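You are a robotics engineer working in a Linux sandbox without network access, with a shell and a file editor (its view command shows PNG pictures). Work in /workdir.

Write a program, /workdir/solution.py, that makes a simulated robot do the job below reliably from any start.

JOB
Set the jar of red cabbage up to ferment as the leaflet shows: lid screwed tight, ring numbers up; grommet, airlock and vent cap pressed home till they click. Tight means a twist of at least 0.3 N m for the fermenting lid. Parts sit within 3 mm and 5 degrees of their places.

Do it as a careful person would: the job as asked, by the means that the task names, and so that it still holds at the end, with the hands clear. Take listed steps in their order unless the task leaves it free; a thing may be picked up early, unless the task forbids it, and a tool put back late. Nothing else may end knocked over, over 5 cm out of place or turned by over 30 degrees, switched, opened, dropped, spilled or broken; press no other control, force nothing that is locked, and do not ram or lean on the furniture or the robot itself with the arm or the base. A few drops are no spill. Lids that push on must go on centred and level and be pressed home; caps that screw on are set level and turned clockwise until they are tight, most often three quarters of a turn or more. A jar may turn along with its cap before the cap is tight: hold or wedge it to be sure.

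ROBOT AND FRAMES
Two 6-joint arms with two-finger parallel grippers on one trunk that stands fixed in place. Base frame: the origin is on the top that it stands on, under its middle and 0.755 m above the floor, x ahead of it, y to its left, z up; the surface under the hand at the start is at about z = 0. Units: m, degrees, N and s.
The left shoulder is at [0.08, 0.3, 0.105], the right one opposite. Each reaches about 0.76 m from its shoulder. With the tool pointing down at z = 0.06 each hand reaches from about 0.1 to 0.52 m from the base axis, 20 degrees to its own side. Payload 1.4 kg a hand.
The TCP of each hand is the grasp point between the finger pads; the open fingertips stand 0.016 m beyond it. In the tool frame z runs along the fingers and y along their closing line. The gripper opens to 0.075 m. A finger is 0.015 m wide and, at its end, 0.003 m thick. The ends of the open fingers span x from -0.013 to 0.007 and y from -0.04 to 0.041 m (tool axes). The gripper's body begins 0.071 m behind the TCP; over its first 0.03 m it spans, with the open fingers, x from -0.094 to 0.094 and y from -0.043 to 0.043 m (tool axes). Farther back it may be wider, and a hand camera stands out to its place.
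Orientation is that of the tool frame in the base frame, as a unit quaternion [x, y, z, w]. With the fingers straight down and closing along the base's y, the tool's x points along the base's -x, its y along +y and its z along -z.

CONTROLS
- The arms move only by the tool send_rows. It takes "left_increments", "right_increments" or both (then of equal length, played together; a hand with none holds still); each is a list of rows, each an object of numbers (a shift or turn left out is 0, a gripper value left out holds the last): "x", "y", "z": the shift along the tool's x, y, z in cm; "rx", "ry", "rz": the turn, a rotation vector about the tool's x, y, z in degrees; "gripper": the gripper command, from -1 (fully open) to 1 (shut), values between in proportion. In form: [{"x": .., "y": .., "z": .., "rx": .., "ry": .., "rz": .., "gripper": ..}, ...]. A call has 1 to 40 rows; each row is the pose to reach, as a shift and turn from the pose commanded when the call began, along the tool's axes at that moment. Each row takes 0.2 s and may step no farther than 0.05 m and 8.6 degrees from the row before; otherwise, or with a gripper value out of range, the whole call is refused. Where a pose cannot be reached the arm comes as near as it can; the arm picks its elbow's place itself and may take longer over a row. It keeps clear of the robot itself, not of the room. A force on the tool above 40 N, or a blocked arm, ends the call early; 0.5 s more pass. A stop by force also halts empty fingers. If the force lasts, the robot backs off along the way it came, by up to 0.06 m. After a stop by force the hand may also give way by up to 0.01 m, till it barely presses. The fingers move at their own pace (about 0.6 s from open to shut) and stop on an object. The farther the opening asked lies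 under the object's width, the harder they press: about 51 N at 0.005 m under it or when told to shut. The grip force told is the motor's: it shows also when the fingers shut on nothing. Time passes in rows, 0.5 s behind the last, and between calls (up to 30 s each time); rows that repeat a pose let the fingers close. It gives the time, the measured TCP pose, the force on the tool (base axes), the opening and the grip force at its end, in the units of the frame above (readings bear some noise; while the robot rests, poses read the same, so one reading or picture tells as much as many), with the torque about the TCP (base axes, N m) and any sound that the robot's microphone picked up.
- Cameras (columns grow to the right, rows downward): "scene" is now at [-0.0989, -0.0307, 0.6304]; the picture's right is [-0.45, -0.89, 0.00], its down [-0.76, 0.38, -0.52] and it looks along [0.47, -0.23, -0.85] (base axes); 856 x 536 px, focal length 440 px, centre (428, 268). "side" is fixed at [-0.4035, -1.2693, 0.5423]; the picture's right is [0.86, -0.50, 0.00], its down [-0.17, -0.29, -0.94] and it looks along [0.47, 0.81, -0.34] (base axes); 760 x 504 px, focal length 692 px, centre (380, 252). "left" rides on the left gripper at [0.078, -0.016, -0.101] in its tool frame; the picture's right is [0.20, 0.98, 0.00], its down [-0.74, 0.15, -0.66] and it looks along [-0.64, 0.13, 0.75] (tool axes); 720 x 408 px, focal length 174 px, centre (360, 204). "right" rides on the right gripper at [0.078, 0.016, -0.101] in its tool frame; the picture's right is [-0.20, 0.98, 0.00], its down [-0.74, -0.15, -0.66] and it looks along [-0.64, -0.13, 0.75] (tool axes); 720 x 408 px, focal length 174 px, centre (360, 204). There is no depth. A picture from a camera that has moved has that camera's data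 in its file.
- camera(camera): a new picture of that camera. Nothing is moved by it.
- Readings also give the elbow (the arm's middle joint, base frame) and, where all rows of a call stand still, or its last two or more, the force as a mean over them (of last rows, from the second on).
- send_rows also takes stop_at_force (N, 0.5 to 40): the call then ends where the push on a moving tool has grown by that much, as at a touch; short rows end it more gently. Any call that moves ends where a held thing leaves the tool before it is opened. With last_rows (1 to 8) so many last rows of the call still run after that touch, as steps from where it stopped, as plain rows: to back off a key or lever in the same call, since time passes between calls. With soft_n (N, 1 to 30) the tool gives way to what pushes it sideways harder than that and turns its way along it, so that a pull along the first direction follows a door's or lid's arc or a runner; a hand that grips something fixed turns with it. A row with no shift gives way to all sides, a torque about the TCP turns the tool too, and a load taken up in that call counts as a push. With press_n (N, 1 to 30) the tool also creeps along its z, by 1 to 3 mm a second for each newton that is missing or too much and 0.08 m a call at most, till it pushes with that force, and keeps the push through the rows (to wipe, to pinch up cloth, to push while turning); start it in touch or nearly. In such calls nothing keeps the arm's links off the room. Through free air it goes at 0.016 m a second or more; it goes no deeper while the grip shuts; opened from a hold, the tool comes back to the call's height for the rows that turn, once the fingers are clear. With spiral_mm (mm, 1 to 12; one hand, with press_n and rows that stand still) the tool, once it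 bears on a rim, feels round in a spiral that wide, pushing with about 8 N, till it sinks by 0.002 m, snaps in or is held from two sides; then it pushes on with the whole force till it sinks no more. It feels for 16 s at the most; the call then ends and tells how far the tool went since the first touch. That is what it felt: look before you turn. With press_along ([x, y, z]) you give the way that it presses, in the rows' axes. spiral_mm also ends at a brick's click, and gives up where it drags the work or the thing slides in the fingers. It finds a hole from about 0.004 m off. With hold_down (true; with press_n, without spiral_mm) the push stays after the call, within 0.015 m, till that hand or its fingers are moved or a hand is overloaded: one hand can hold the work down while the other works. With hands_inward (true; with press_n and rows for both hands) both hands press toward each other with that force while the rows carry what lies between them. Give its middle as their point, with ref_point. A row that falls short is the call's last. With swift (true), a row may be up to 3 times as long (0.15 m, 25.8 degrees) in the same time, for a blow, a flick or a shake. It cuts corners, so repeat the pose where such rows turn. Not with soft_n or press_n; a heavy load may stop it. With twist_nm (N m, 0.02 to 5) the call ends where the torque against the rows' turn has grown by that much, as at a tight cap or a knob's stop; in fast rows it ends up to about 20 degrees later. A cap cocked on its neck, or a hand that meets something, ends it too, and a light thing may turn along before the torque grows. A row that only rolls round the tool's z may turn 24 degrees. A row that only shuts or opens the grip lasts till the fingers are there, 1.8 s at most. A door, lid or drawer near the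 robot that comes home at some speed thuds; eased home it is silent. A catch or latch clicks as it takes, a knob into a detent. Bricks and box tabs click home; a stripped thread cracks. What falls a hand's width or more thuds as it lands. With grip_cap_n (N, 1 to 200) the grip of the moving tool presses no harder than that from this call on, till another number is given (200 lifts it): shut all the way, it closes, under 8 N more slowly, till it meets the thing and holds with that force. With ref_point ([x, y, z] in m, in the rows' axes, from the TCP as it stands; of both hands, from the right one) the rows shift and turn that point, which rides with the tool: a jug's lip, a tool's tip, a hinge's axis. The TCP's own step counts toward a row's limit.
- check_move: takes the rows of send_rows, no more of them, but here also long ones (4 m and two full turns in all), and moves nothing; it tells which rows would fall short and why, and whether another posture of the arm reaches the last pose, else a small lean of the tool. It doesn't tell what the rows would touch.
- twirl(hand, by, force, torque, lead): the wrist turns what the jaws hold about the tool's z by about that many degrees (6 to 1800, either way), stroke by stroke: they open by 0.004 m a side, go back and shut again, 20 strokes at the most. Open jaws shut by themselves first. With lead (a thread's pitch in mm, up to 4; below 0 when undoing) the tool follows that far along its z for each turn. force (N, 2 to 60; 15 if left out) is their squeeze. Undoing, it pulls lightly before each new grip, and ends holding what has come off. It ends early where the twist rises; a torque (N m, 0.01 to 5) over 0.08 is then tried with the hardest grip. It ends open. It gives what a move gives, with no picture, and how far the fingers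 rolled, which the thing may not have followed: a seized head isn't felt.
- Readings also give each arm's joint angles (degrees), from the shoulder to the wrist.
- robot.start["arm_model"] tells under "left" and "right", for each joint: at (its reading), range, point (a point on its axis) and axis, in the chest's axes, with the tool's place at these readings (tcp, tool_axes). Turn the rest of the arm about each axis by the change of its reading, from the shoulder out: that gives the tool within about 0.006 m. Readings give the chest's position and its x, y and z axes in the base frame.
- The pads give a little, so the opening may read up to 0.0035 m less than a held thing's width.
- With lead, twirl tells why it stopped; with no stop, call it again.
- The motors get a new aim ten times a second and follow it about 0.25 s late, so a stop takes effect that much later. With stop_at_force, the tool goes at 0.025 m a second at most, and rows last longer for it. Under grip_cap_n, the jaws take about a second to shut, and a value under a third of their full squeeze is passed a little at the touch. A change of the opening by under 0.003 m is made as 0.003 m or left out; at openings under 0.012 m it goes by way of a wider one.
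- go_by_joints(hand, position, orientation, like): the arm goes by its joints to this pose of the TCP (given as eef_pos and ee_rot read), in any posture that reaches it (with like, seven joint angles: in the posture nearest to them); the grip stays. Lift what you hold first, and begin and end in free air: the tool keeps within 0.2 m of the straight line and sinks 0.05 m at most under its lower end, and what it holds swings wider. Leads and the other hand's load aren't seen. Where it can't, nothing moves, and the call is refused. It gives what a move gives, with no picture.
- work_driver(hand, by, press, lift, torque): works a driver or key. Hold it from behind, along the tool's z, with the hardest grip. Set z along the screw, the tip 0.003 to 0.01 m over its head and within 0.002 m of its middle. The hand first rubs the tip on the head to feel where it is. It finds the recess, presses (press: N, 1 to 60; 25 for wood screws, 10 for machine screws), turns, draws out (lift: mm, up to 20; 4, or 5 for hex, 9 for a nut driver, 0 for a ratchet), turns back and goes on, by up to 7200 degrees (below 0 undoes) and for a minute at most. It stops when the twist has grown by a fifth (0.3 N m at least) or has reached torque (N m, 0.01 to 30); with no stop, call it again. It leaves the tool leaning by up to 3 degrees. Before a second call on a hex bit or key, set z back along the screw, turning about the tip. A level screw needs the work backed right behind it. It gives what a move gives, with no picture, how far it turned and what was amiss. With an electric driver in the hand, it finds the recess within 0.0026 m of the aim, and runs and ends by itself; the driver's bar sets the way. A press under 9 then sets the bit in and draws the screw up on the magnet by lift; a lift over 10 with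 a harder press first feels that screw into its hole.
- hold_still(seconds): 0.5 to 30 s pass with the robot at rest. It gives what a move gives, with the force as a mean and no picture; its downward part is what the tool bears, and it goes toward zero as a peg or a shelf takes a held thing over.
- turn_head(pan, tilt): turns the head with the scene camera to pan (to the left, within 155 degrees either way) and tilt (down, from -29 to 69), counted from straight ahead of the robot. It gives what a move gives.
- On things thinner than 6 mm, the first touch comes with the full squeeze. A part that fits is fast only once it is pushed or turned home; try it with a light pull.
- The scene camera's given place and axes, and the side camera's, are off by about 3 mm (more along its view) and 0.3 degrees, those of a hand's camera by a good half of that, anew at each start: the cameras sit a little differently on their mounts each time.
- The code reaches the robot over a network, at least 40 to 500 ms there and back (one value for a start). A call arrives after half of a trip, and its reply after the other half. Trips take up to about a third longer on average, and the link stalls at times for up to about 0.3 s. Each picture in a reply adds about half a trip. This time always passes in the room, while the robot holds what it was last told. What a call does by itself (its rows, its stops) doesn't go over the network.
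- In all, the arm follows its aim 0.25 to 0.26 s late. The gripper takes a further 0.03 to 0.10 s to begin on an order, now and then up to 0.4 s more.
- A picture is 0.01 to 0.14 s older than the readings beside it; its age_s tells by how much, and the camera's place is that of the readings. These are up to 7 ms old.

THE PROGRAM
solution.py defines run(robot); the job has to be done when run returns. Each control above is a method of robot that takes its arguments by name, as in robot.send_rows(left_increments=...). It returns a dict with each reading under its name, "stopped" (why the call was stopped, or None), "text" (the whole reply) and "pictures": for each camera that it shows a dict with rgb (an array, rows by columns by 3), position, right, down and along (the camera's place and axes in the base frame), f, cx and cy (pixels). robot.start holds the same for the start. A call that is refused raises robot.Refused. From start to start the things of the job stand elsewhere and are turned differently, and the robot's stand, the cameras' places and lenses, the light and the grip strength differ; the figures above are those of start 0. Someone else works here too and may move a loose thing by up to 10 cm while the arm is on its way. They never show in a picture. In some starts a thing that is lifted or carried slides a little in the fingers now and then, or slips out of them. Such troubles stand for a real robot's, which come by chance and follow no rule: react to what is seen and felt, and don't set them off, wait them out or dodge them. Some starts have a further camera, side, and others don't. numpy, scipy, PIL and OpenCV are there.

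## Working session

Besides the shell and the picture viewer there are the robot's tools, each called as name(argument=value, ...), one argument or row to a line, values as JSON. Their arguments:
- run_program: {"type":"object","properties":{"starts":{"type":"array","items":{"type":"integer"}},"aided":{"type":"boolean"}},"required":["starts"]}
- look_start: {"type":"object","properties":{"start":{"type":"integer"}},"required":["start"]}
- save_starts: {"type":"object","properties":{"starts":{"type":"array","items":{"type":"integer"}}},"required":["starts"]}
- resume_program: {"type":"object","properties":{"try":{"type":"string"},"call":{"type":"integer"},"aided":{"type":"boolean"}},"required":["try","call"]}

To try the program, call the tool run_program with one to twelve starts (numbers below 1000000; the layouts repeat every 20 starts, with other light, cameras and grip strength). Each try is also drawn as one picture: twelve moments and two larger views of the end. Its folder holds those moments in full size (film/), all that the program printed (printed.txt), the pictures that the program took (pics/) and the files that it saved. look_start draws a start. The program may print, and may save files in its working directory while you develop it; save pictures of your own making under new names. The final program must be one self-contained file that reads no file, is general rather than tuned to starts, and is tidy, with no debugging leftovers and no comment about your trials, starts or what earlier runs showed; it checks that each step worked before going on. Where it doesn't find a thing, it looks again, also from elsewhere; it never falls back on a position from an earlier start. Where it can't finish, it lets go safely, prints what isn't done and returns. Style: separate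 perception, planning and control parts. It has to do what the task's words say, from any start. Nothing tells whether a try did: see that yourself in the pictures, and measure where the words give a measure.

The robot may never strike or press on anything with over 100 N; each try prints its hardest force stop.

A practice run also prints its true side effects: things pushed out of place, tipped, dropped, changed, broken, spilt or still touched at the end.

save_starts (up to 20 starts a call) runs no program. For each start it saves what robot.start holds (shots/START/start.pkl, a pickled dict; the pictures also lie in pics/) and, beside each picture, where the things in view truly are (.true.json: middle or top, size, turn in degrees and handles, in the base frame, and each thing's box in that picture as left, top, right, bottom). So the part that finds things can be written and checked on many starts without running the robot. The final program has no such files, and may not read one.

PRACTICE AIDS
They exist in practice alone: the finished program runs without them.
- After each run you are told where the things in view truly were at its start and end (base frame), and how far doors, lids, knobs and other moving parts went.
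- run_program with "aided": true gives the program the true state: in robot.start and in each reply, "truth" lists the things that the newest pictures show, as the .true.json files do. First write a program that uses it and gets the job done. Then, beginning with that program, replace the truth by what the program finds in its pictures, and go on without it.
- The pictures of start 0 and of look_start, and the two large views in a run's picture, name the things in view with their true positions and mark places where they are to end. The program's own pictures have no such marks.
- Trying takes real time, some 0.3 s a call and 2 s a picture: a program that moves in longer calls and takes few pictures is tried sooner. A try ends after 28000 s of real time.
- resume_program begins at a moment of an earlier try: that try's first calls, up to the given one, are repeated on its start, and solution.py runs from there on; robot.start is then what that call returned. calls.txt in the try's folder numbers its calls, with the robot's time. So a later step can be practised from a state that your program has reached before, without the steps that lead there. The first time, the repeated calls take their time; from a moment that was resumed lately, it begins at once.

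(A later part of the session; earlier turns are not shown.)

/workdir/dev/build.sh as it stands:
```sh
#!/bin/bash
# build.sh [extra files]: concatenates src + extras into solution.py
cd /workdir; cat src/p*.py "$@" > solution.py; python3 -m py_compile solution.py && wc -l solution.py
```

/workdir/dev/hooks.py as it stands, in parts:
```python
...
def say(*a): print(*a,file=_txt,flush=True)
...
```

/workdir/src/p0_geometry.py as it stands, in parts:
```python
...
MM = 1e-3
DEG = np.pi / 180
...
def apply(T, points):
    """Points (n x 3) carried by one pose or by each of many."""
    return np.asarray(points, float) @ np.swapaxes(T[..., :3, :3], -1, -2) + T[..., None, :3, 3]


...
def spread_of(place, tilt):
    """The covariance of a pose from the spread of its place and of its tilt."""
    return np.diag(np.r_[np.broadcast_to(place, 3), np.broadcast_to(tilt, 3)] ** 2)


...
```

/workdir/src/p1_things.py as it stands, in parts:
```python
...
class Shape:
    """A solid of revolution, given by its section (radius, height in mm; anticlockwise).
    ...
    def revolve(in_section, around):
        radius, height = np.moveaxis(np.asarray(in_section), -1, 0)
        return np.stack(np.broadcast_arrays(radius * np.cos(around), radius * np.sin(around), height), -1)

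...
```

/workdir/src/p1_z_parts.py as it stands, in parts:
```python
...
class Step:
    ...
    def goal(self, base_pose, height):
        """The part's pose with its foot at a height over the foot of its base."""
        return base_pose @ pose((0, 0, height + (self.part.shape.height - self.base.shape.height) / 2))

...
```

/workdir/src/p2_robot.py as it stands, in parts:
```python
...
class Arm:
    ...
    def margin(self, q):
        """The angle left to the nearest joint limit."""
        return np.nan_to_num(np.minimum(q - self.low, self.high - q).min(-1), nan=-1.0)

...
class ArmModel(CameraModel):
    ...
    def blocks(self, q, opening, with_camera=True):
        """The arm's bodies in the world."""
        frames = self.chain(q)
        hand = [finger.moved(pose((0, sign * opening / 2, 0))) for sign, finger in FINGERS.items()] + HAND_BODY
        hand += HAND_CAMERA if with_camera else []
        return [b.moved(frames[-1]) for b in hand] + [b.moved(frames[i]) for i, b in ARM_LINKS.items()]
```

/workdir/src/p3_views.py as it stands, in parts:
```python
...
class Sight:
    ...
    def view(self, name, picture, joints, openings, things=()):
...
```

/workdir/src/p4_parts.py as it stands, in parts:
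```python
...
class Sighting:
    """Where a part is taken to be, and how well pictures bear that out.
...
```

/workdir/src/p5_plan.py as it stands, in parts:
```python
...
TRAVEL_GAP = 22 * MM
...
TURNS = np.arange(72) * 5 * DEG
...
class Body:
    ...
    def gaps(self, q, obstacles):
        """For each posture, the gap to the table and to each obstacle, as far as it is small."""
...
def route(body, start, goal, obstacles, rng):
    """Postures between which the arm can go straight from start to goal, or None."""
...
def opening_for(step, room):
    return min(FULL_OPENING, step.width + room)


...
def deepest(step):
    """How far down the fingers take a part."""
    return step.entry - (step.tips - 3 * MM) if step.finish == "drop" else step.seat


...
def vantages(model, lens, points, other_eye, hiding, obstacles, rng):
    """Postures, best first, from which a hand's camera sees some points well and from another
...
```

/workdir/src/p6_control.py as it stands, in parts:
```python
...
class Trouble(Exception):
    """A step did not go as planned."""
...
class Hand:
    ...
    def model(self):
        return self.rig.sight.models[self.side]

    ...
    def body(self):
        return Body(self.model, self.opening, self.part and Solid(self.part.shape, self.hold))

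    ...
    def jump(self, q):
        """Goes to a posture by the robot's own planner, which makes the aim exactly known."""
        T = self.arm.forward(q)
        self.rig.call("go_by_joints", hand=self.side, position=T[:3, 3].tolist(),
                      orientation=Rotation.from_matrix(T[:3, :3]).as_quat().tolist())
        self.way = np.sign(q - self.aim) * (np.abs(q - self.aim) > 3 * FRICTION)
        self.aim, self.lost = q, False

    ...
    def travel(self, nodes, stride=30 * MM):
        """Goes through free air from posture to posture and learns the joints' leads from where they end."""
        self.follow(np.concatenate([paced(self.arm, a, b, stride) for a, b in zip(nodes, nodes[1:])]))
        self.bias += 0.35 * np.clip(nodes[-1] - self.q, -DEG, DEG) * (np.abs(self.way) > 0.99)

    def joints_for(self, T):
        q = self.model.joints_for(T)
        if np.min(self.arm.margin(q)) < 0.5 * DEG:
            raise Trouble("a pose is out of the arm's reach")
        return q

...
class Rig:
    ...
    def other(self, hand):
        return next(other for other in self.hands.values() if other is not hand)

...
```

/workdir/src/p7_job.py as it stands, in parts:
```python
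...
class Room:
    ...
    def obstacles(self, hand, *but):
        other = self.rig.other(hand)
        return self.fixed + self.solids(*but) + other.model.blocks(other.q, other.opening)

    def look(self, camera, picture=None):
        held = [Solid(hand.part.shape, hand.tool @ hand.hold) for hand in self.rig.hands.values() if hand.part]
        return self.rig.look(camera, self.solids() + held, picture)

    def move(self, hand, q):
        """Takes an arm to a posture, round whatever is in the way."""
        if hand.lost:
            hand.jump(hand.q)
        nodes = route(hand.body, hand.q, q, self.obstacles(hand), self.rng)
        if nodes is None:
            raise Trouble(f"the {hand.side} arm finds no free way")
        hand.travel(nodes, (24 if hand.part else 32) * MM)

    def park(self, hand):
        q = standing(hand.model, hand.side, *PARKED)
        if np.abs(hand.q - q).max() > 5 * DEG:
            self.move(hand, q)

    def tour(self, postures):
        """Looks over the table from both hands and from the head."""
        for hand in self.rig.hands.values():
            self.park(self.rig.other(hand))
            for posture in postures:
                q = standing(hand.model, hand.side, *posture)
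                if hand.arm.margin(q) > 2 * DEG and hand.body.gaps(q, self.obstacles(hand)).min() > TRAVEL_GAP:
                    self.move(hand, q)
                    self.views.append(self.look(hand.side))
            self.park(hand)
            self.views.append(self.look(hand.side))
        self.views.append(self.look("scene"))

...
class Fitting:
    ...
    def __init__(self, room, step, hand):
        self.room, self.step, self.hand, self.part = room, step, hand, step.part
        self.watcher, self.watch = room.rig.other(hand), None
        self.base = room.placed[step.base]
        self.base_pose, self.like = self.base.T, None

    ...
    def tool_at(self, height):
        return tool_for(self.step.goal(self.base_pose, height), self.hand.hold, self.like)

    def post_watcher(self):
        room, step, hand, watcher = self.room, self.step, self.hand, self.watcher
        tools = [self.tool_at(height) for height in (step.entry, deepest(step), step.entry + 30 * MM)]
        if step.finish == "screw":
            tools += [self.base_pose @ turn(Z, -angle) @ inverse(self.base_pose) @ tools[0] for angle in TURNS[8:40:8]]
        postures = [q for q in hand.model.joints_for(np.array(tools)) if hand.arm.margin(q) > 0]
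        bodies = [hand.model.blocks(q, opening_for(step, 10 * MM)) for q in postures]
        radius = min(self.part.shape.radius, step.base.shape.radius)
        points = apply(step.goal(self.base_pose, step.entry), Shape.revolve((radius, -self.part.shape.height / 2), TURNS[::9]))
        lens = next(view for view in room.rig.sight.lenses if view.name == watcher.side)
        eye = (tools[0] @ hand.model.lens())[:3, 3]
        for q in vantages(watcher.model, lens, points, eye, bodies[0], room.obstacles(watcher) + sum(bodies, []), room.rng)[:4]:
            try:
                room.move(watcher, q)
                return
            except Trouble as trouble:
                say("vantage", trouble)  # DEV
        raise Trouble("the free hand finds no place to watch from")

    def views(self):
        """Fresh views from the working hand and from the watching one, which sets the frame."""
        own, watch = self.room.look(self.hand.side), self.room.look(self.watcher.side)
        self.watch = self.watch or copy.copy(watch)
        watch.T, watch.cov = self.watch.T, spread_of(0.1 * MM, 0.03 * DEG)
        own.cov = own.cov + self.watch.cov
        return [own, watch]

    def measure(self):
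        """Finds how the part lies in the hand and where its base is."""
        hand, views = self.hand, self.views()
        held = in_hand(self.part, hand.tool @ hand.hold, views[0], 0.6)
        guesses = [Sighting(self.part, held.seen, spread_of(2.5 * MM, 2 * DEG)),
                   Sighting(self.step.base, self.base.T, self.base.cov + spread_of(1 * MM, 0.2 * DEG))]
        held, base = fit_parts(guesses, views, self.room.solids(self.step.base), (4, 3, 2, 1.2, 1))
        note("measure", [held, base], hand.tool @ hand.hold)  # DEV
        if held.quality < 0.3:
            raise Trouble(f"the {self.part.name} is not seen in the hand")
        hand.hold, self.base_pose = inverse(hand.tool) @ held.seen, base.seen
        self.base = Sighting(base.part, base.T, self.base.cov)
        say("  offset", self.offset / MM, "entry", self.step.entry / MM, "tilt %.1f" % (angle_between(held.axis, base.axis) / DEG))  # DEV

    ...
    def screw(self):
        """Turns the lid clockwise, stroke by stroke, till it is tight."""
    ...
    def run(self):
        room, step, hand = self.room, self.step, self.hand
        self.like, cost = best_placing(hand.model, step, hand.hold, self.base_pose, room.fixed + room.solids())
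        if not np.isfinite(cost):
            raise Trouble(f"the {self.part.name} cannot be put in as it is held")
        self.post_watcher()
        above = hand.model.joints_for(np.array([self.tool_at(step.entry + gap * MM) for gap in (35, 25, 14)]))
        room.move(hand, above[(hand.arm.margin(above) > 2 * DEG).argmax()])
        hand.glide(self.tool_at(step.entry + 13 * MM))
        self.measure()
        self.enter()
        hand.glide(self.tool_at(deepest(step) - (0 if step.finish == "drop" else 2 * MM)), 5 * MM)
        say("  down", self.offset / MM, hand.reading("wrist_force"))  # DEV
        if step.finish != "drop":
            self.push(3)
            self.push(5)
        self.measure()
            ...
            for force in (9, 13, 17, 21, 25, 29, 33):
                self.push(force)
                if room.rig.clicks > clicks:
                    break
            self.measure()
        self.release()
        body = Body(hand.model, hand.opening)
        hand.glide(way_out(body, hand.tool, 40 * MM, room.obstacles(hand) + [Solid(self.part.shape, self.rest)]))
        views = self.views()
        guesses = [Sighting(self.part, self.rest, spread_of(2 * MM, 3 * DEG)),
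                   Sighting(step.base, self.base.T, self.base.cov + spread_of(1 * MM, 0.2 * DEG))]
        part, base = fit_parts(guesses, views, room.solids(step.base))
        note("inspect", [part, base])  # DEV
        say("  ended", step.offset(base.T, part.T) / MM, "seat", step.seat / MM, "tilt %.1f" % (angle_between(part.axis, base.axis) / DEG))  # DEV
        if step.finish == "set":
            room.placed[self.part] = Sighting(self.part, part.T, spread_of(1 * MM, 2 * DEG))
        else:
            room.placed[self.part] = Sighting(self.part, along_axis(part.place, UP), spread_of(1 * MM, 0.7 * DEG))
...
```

```bash
cd /workdir && python3 - <<'E'
p='src/p7_job.py'; s=open(p).read()
a=s.index('    def post_watcher(self):'); b=s.index('    def measure(self):')
s=s[:a]+'''    def post_watcher(self):
        """Brings the free hand's camera to the side of the work; failing that, the head has to watch."""
        room, step, hand, watcher = self.room, self.step, self.hand, self.room.rig.other(self.hand)
        tools = np.array([self.tool_at(height) for height in (step.entry, deepest(step), step.entry + 30 * MM)])
        bodies = [hand.model.blocks(q, opening_for(step, 10 * MM)) for q in hand.model.joints_for(tools)
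                  if hand.arm.margin(q) > 0]
        radius = min(self.part.shape.radius, step.base.shape.radius)
        points = apply(step.goal(self.base_pose, step.entry), Shape.revolve((radius, -self.part.shape.height / 2), TURNS[::9]))
        lens = next(view for view in room.rig.sight.lenses if view.name == watcher.side)
        eye = (tools[0] @ hand.model.lens())[:3, 3]
        self.watcher, self.watch = "scene", None
        for q in vantages(watcher.model, lens, points, eye, bodies[0], room.obstacles(watcher) + sum(bodies, []), room.rng)[:5]:
            if room.try_move(watcher, q):
                self.watcher = watcher.side
                break
        say("  watcher", self.watcher)  # DEV

    def views(self):
        """Fresh views from the working hand and from the watching camera, which sets the frame."""
        own, watch = self.room.look(self.hand.side), self.room.look(self.watcher)
        self.watch = self.watch or copy.copy(watch)
        watch.T, watch.cov = self.watch.T, spread_of(0.1 * MM, 0.03 * DEG)
        own.cov = own.cov + self.watch.cov
        return [own, watch]

'''+s[b:]
s=s.replace('''        self.watcher, self.watch = room.rig.other(hand), None
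''','''        self.watcher, self.watch = "scene", None
''')
s=s.replace('''        self.post_watcher()
        above = hand.model.joints_for(np.array([self.tool_at(step.entry + gap * MM) for gap in (35, 25, 14)]))
        room.move(hand, above[(hand.arm.margin(above) > 2 * DEG).argmax()])
''','''        above = hand.model.joints_for(np.array([self.tool_at(step.entry + gap * MM) for gap in (30, 22, 14)]))
        room.move(hand, above[(hand.arm.margin(above) > 2 * DEG).argmax()])
        self.post_watcher()
''')
s=s.replace('''        if step.finish == "screw":
            self.screw()
''','''        if step.finish == "screw":
            room.park(room.rig.other(hand))
            self.watcher, self.watch = "scene", None
            self.screw()
''')
s=s.replace('''        views = self.views()
        guesses = [Sighting(self.part, self.rest''','''        if step.finish == "screw":
            self.post_watcher()
        views = self.views()
        guesses = [Sighting(self.part, self.rest''')
s=s.replace('''    def move(self, hand, q):
        """Takes an arm to a posture, round whatever is in the way."""
        if hand.lost:
            hand.jump(hand.q)
        nodes = route(hand.body, hand.q, q, self.obstacles(hand), self.rng)
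        if nodes is None:
            raise Trouble(f"the {hand.side} arm finds no free way")
        hand.travel(nodes, (24 if hand.part else 32) * MM)
''','''    def try_move(self, hand, q):
        """Takes an arm to a posture, round whatever is in the way. Tells whether there was a way."""
        if hand.lost:
            hand.jump(hand.q)
        nodes = route(hand.body, hand.q, q, self.obstacles(hand), self.rng)
        if nodes is not None:
            hand.travel(nodes, (24 if hand.part else 32) * MM)
        return nodes is not None

    def move(self, hand, q):
        if not self.try_move(hand, q):
            raise Trouble(f"the {hand.side} arm finds no free way")
''')
s=s.replace('''                if hand.arm.margin(q) > 2 * DEG and hand.body.gaps(q, self.obstacles(hand)).min() > TRAVEL_GAP:
                    self.move(hand, q)
                    self.views.append(self.look(hand.side))
''','''                free = hand.arm.margin(q) > 2 * DEG and hand.body.gaps(q, self.obstacles(hand)).min() > TRAVEL_GAP
                if free and self.try_move(hand, q):
                    self.views.append(self.look(hand.side))
''')
open(p,'w').write(s)
E
dev/build.sh dev/hooks.py
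```

```text
2049 solution.py
```

run_program(
  starts=[1,2,3,7],
  aided=true,
)

```text
start 1: the program ran to its end; ended at 75 s after 38 calls; force stops 0; side effects: kraut plate is still touched; picture: runs/015_start1/film.png
truly, at the start (base frame, m): press plate middle [0.199, 0.048, 0.033], turned -81.0 degrees; stoneware weight middle [0.404, 0.101, 0.028], turned 124.0 degrees; day counter ring middle [0.297, -0.27, 0.017], turned 18.0 degrees; airlock float middle [0.201, -0.288, 0.026], turned 96.0 degrees; fermenting lid middle [0.232, 0.204, 0.037], turned 37.0 degrees; grommet middle [0.286, -0.198, 0.021], turned -130.0 degrees; airlock middle [0.4, -0.219, 0.028], turned -162.0 degrees; vent cap middle [0.214, -0.349, 0.018], turned 71.0 degrees; jar of red cabbage middle [0.3, -0.07, 0.075], turned -90.0 degrees; fermenting board middle [0.3, -0.07, 0.019], turned -90.0 degrees; candlestick middle [0.693, 0.319, 0.07], turned -79.0 degrees; dinner candle middle [0.693, 0.32, 0.238], turned 105.0 degrees; candlestick middle [0.678, 0.48, 0.07], turned -92.0 degrees; dinner candle middle [0.678, 0.482, 0.238], turned 93.0 degrees; leaflet middle [0.665, 0.0, 0.133], turned -90.0 degrees; serving turntable middle [0.644, -0.636, 0.022], turned to -0.0 degrees (shut 0.0, open 360.0)
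truly, at the end (base frame, m): press plate middle [0.3, -0.07, 0.161], turned -110.0 degrees; stoneware weight middle [0.404, 0.101, 0.028], turned 124.0 degrees; day counter ring middle [0.297, -0.27, 0.017], turned 18.0 degrees; airlock float middle [0.201, -0.288, 0.026], turned 96.0 degrees; fermenting lid middle [0.232, 0.204, 0.037], turned 37.0 degrees; grommet middle [0.286, -0.198, 0.021], turned -130.0 degrees; airlock middle [0.402, -0.223, 0.028], turned -68.0 degrees; vent cap middle [0.214, -0.349, 0.018], turned 71.0 degrees; jar of red cabbage middle [0.3, -0.07, 0.075], turned -90.0 degrees; fermenting board middle [0.3, -0.07, 0.019], turned -90.0 degrees; leaflet middle [0.665, 0.0, 0.133], turned -90.0 degrees
truly, parts that move: serving turntable turns from 0 (shut) to 360 (open) degrees: -0 at the start, -0 to -0 on the way, -0 at the end
Not done: press plate (send_rows was refused: row 1 steps farther than a row can; nothing moved)

start 2: the program ran to its end; ended at 188 s after 107 calls; force stops 0; side effects: none; picture: runs/015_start2/film.png
truly, at the start (base frame, m): press plate middle [0.443, 0.018, 0.028], turned -7.0 degrees; stoneware weight middle [0.402, 0.161, 0.028], turned -66.0 degrees; day counter ring middle [0.382, -0.223, 0.017], turned 83.0 degrees; airlock float middle [0.181, -0.026, 0.026], turned -6.0 degrees; fermenting lid middle [0.221, 0.323, 0.037], turned -179.0 degrees; grommet middle [0.256, -0.263, 0.021], turned 170.0 degrees; airlock middle [0.285, -0.187, 0.028], turned -110.0 degrees; vent cap middle [0.26, -0.058, 0.018], turned -128.0 degrees; serving turntable middle [0.614, -0.414, 0.022], turned to -0.0 degrees (shut 0.0, open 360.0); jar of red cabbage middle [0.3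, 0.03, 0.075], turned -90.0 degrees; candlestick middle [0.667, 0.4, 0.07], turned -90.0 degrees; fermenting board middle [0.3, 0.03, 0.019], turned -90.0 degrees; dinner candle middle [0.667, 0.402, 0.238], turned 94.0 degrees; salt shaker middle [0.605, -0.523, 0.06], turned -82.0 degrees; leaflet middle [0.665, 0.1, 0.133], turned -90.0 degrees; pepper shaker middle [0.656, -0.515, 0.06], turned -82.0 degrees
truly, at the end (base frame, m): press plate middle [0.301, 0.029, 0.113], turned 3.0 degrees; stoneware weight middle [0.3, 0.03, 0.111], turned -100.0 degrees; day counter ring middle [0.382, -0.223, 0.017], turned 83.0 degrees; airlock float middle [0.181, -0.026, 0.026], turned -6.0 degrees; fermenting lid middle [0.221, 0.323, 0.037], turned -179.0 degrees; grommet middle [0.256, -0.263, 0.021], turned 170.0 degrees; airlock middle [0.282, -0.188, 0.028], turned -176.0 degrees; vent cap middle [0.26, -0.058, 0.018], turned -128.0 degrees; jar of red cabbage middle [0.3, 0.03, 0.075], turned -90.0 degrees; fermenting board middle [0.3, 0.03, 0.019], turned -90.0 degrees; salt shaker middle [0.605, -0.523, 0.06], turned -82.0 degrees; serving turntable middle [0.614, -0.414, 0.022], turned to -0.0 degrees (shut 0.0, open 360.0); pepper shaker middle [0.656, -0.515, 0.06], turned -82.0 degrees
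truly, parts that move: serving turntable turns from 0 (shut) to 360 (open) degrees: -0 at the start, -0 to -0 on the way, -0 at the end
Not done: fermenting lid (left hand out of reach, approached as far as the arm can)

start 3: the program ran to its end; ended at 81 s after 44 calls; force stops 0; side effects: kraut plate is still touched; picture: runs/015_start3/film.png
truly, at the start (base frame, m): press plate middle [0.278, 0.068, 0.033], turned -64.0 degrees; stoneware weight middle [0.401, 0.103, 0.028], turned -86.0 degrees; day counter ring middle [0.184, -0.242, 0.017], turned -108.0 degrees; airlock float middle [0.324, -0.245, 0.026], turned -108.0 degrees; fermenting lid middle [0.199, 0.187, 0.037], turned -85.0 degrees; grommet middle [0.315, -0.173, 0.021], turned -90.0 degrees; airlock middle [0.413, -0.305, 0.028], turned -59.0 degrees; vent cap middle [0.346, -0.32, 0.018], turned 99.0 degrees; jar of red cabbage middle [0.3, -0.07, 0.075], turned -90.0 degrees; candlestick middle [0.645, 0.319, 0.07], turned -73.0 degrees; dinner candle middle [0.645, 0.32, 0.238], turned 111.0 degrees; fermenting board middle [0.3, -0.07, 0.019], turned -90.0 degrees; candlestick middle [0.649, 0.474, 0.07], turned -83.0 degrees; dinner candle middle [0.649, 0.475, 0.238], turned 101.0 degrees; leaflet middle [0.665, 0.0, 0.133], turned -90.0 degrees
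truly, at the end (base frame, m): press plate middle [0.299, -0.071, 0.161], turned -63.0 degrees; stoneware weight middle [0.401, 0.103, 0.028], turned -86.0 degrees; day counter ring middle [0.184, -0.242, 0.017], turned -108.0 degrees; airlock float middle [0.324, -0.245, 0.026], turned -108.0 degrees; fermenting lid middle [0.199, 0.187, 0.037], turned -85.0 degrees; grommet middle [0.315, -0.173, 0.021], turned -90.0 degrees; airlock middle [0.416, -0.309, 0.028], turned -47.0 degrees; vent cap middle [0.346, -0.32, 0.018], turned 99.0 degrees; jar of red cabbage middle [0.3, -0.07, 0.075], turned -90.0 degrees; fermenting board middle [0.3, -0.07, 0.019], turned -90.0 degrees; leaflet middle [0.665, 0.0, 0.133], turned -90.0 degrees
Not done: press plate (send_rows was refused: row 1 steps farther than a row can; nothing moved)

start 7: the program ran to its end; ended at 341 s after 277 calls; force stops 0; side effects: none; picture: runs/015_start7/film.png
truly, at the start (base frame, m): press plate middle [0.245, 0.065, 0.033], turned -90.0 degrees; stoneware weight middle [0.429, -0.016, 0.025], turned -123.0 degrees; day counter ring middle [0.171, -0.194, 0.014], turned 113.0 degrees; airlock float middle [0.312, -0.266, 0.026], turned -111.0 degrees; fermenting lid middle [0.233, 0.179, 0.037], turned -66.0 degrees; grommet middle [0.186, -0.127, 0.021], turned 5.0 degrees; airlock middle [0.483, -0.216, 0.016], turned -20.0 degrees; vent cap middle [0.395, -0.104, 0.018], turned -15.0 degrees; jar of red cabbage middle [0.3, -0.07, 0.075], turned -90.0 degrees; dinner candle middle [0.649, 0.305, 0.238], turned 66.0 degrees; candlestick middle [0.649, 0.304, 0.07], turned -118.0 degrees; fermenting board middle [0.3, -0.07, 0.019], turned -90.0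 degrees; serving turntable middle [0.65, -0.512, 0.022], turned to -0.0 degrees (shut 0.0, open 360.0); dinner candle middle [0.7, 0.489, 0.238], turned 98.0 degrees; candlestick middle [0.701, 0.488, 0.07], turned -86.0 degrees; leaflet middle [0.665, 0.0, 0.133], turned -90.0 degrees
truly, at the end (base frame, m): press plate middle [0.301, -0.069, 0.113], turned -107.0 degrees; stoneware weight middle [0.302, -0.068, 0.111], turned -165.0 degrees; day counter ring middle [0.171, -0.194, 0.014], turned 113.0 degrees; airlock float middle [0.312, -0.266, 0.026], turned -111.0 degrees; fermenting lid middle [0.3, -0.07, 0.146], turned 133.0 degrees; grommet middle [0.186, -0.127, 0.021], turned 5.0 degrees; airlock middle [0.483, -0.216, 0.016], turned -20.0 degrees; vent cap middle [0.395, -0.104, 0.018], turned -15.0 degrees; jar of red cabbage middle [0.3, -0.07, 0.075], turned -94.0 degrees; fermenting board middle [0.3, -0.07, 0.019], turned -90.0 degrees; leaflet middle [0.665, 0.0, 0.133], turned -90.0 degrees; dinner candle middle [0.649, 0.305, 0.238], turned 66.0 degrees; candlestick middle [0.649, 0.304, 0.07], turned -118.0 degrees
truly, parts that move: serving turntable turns from 0 (shut) to 360 (open) degrees: -0 at the start, -0 to -0 on the way, -0 at the end
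Not done: day counter ring (no hand can take the day counter ring)
```

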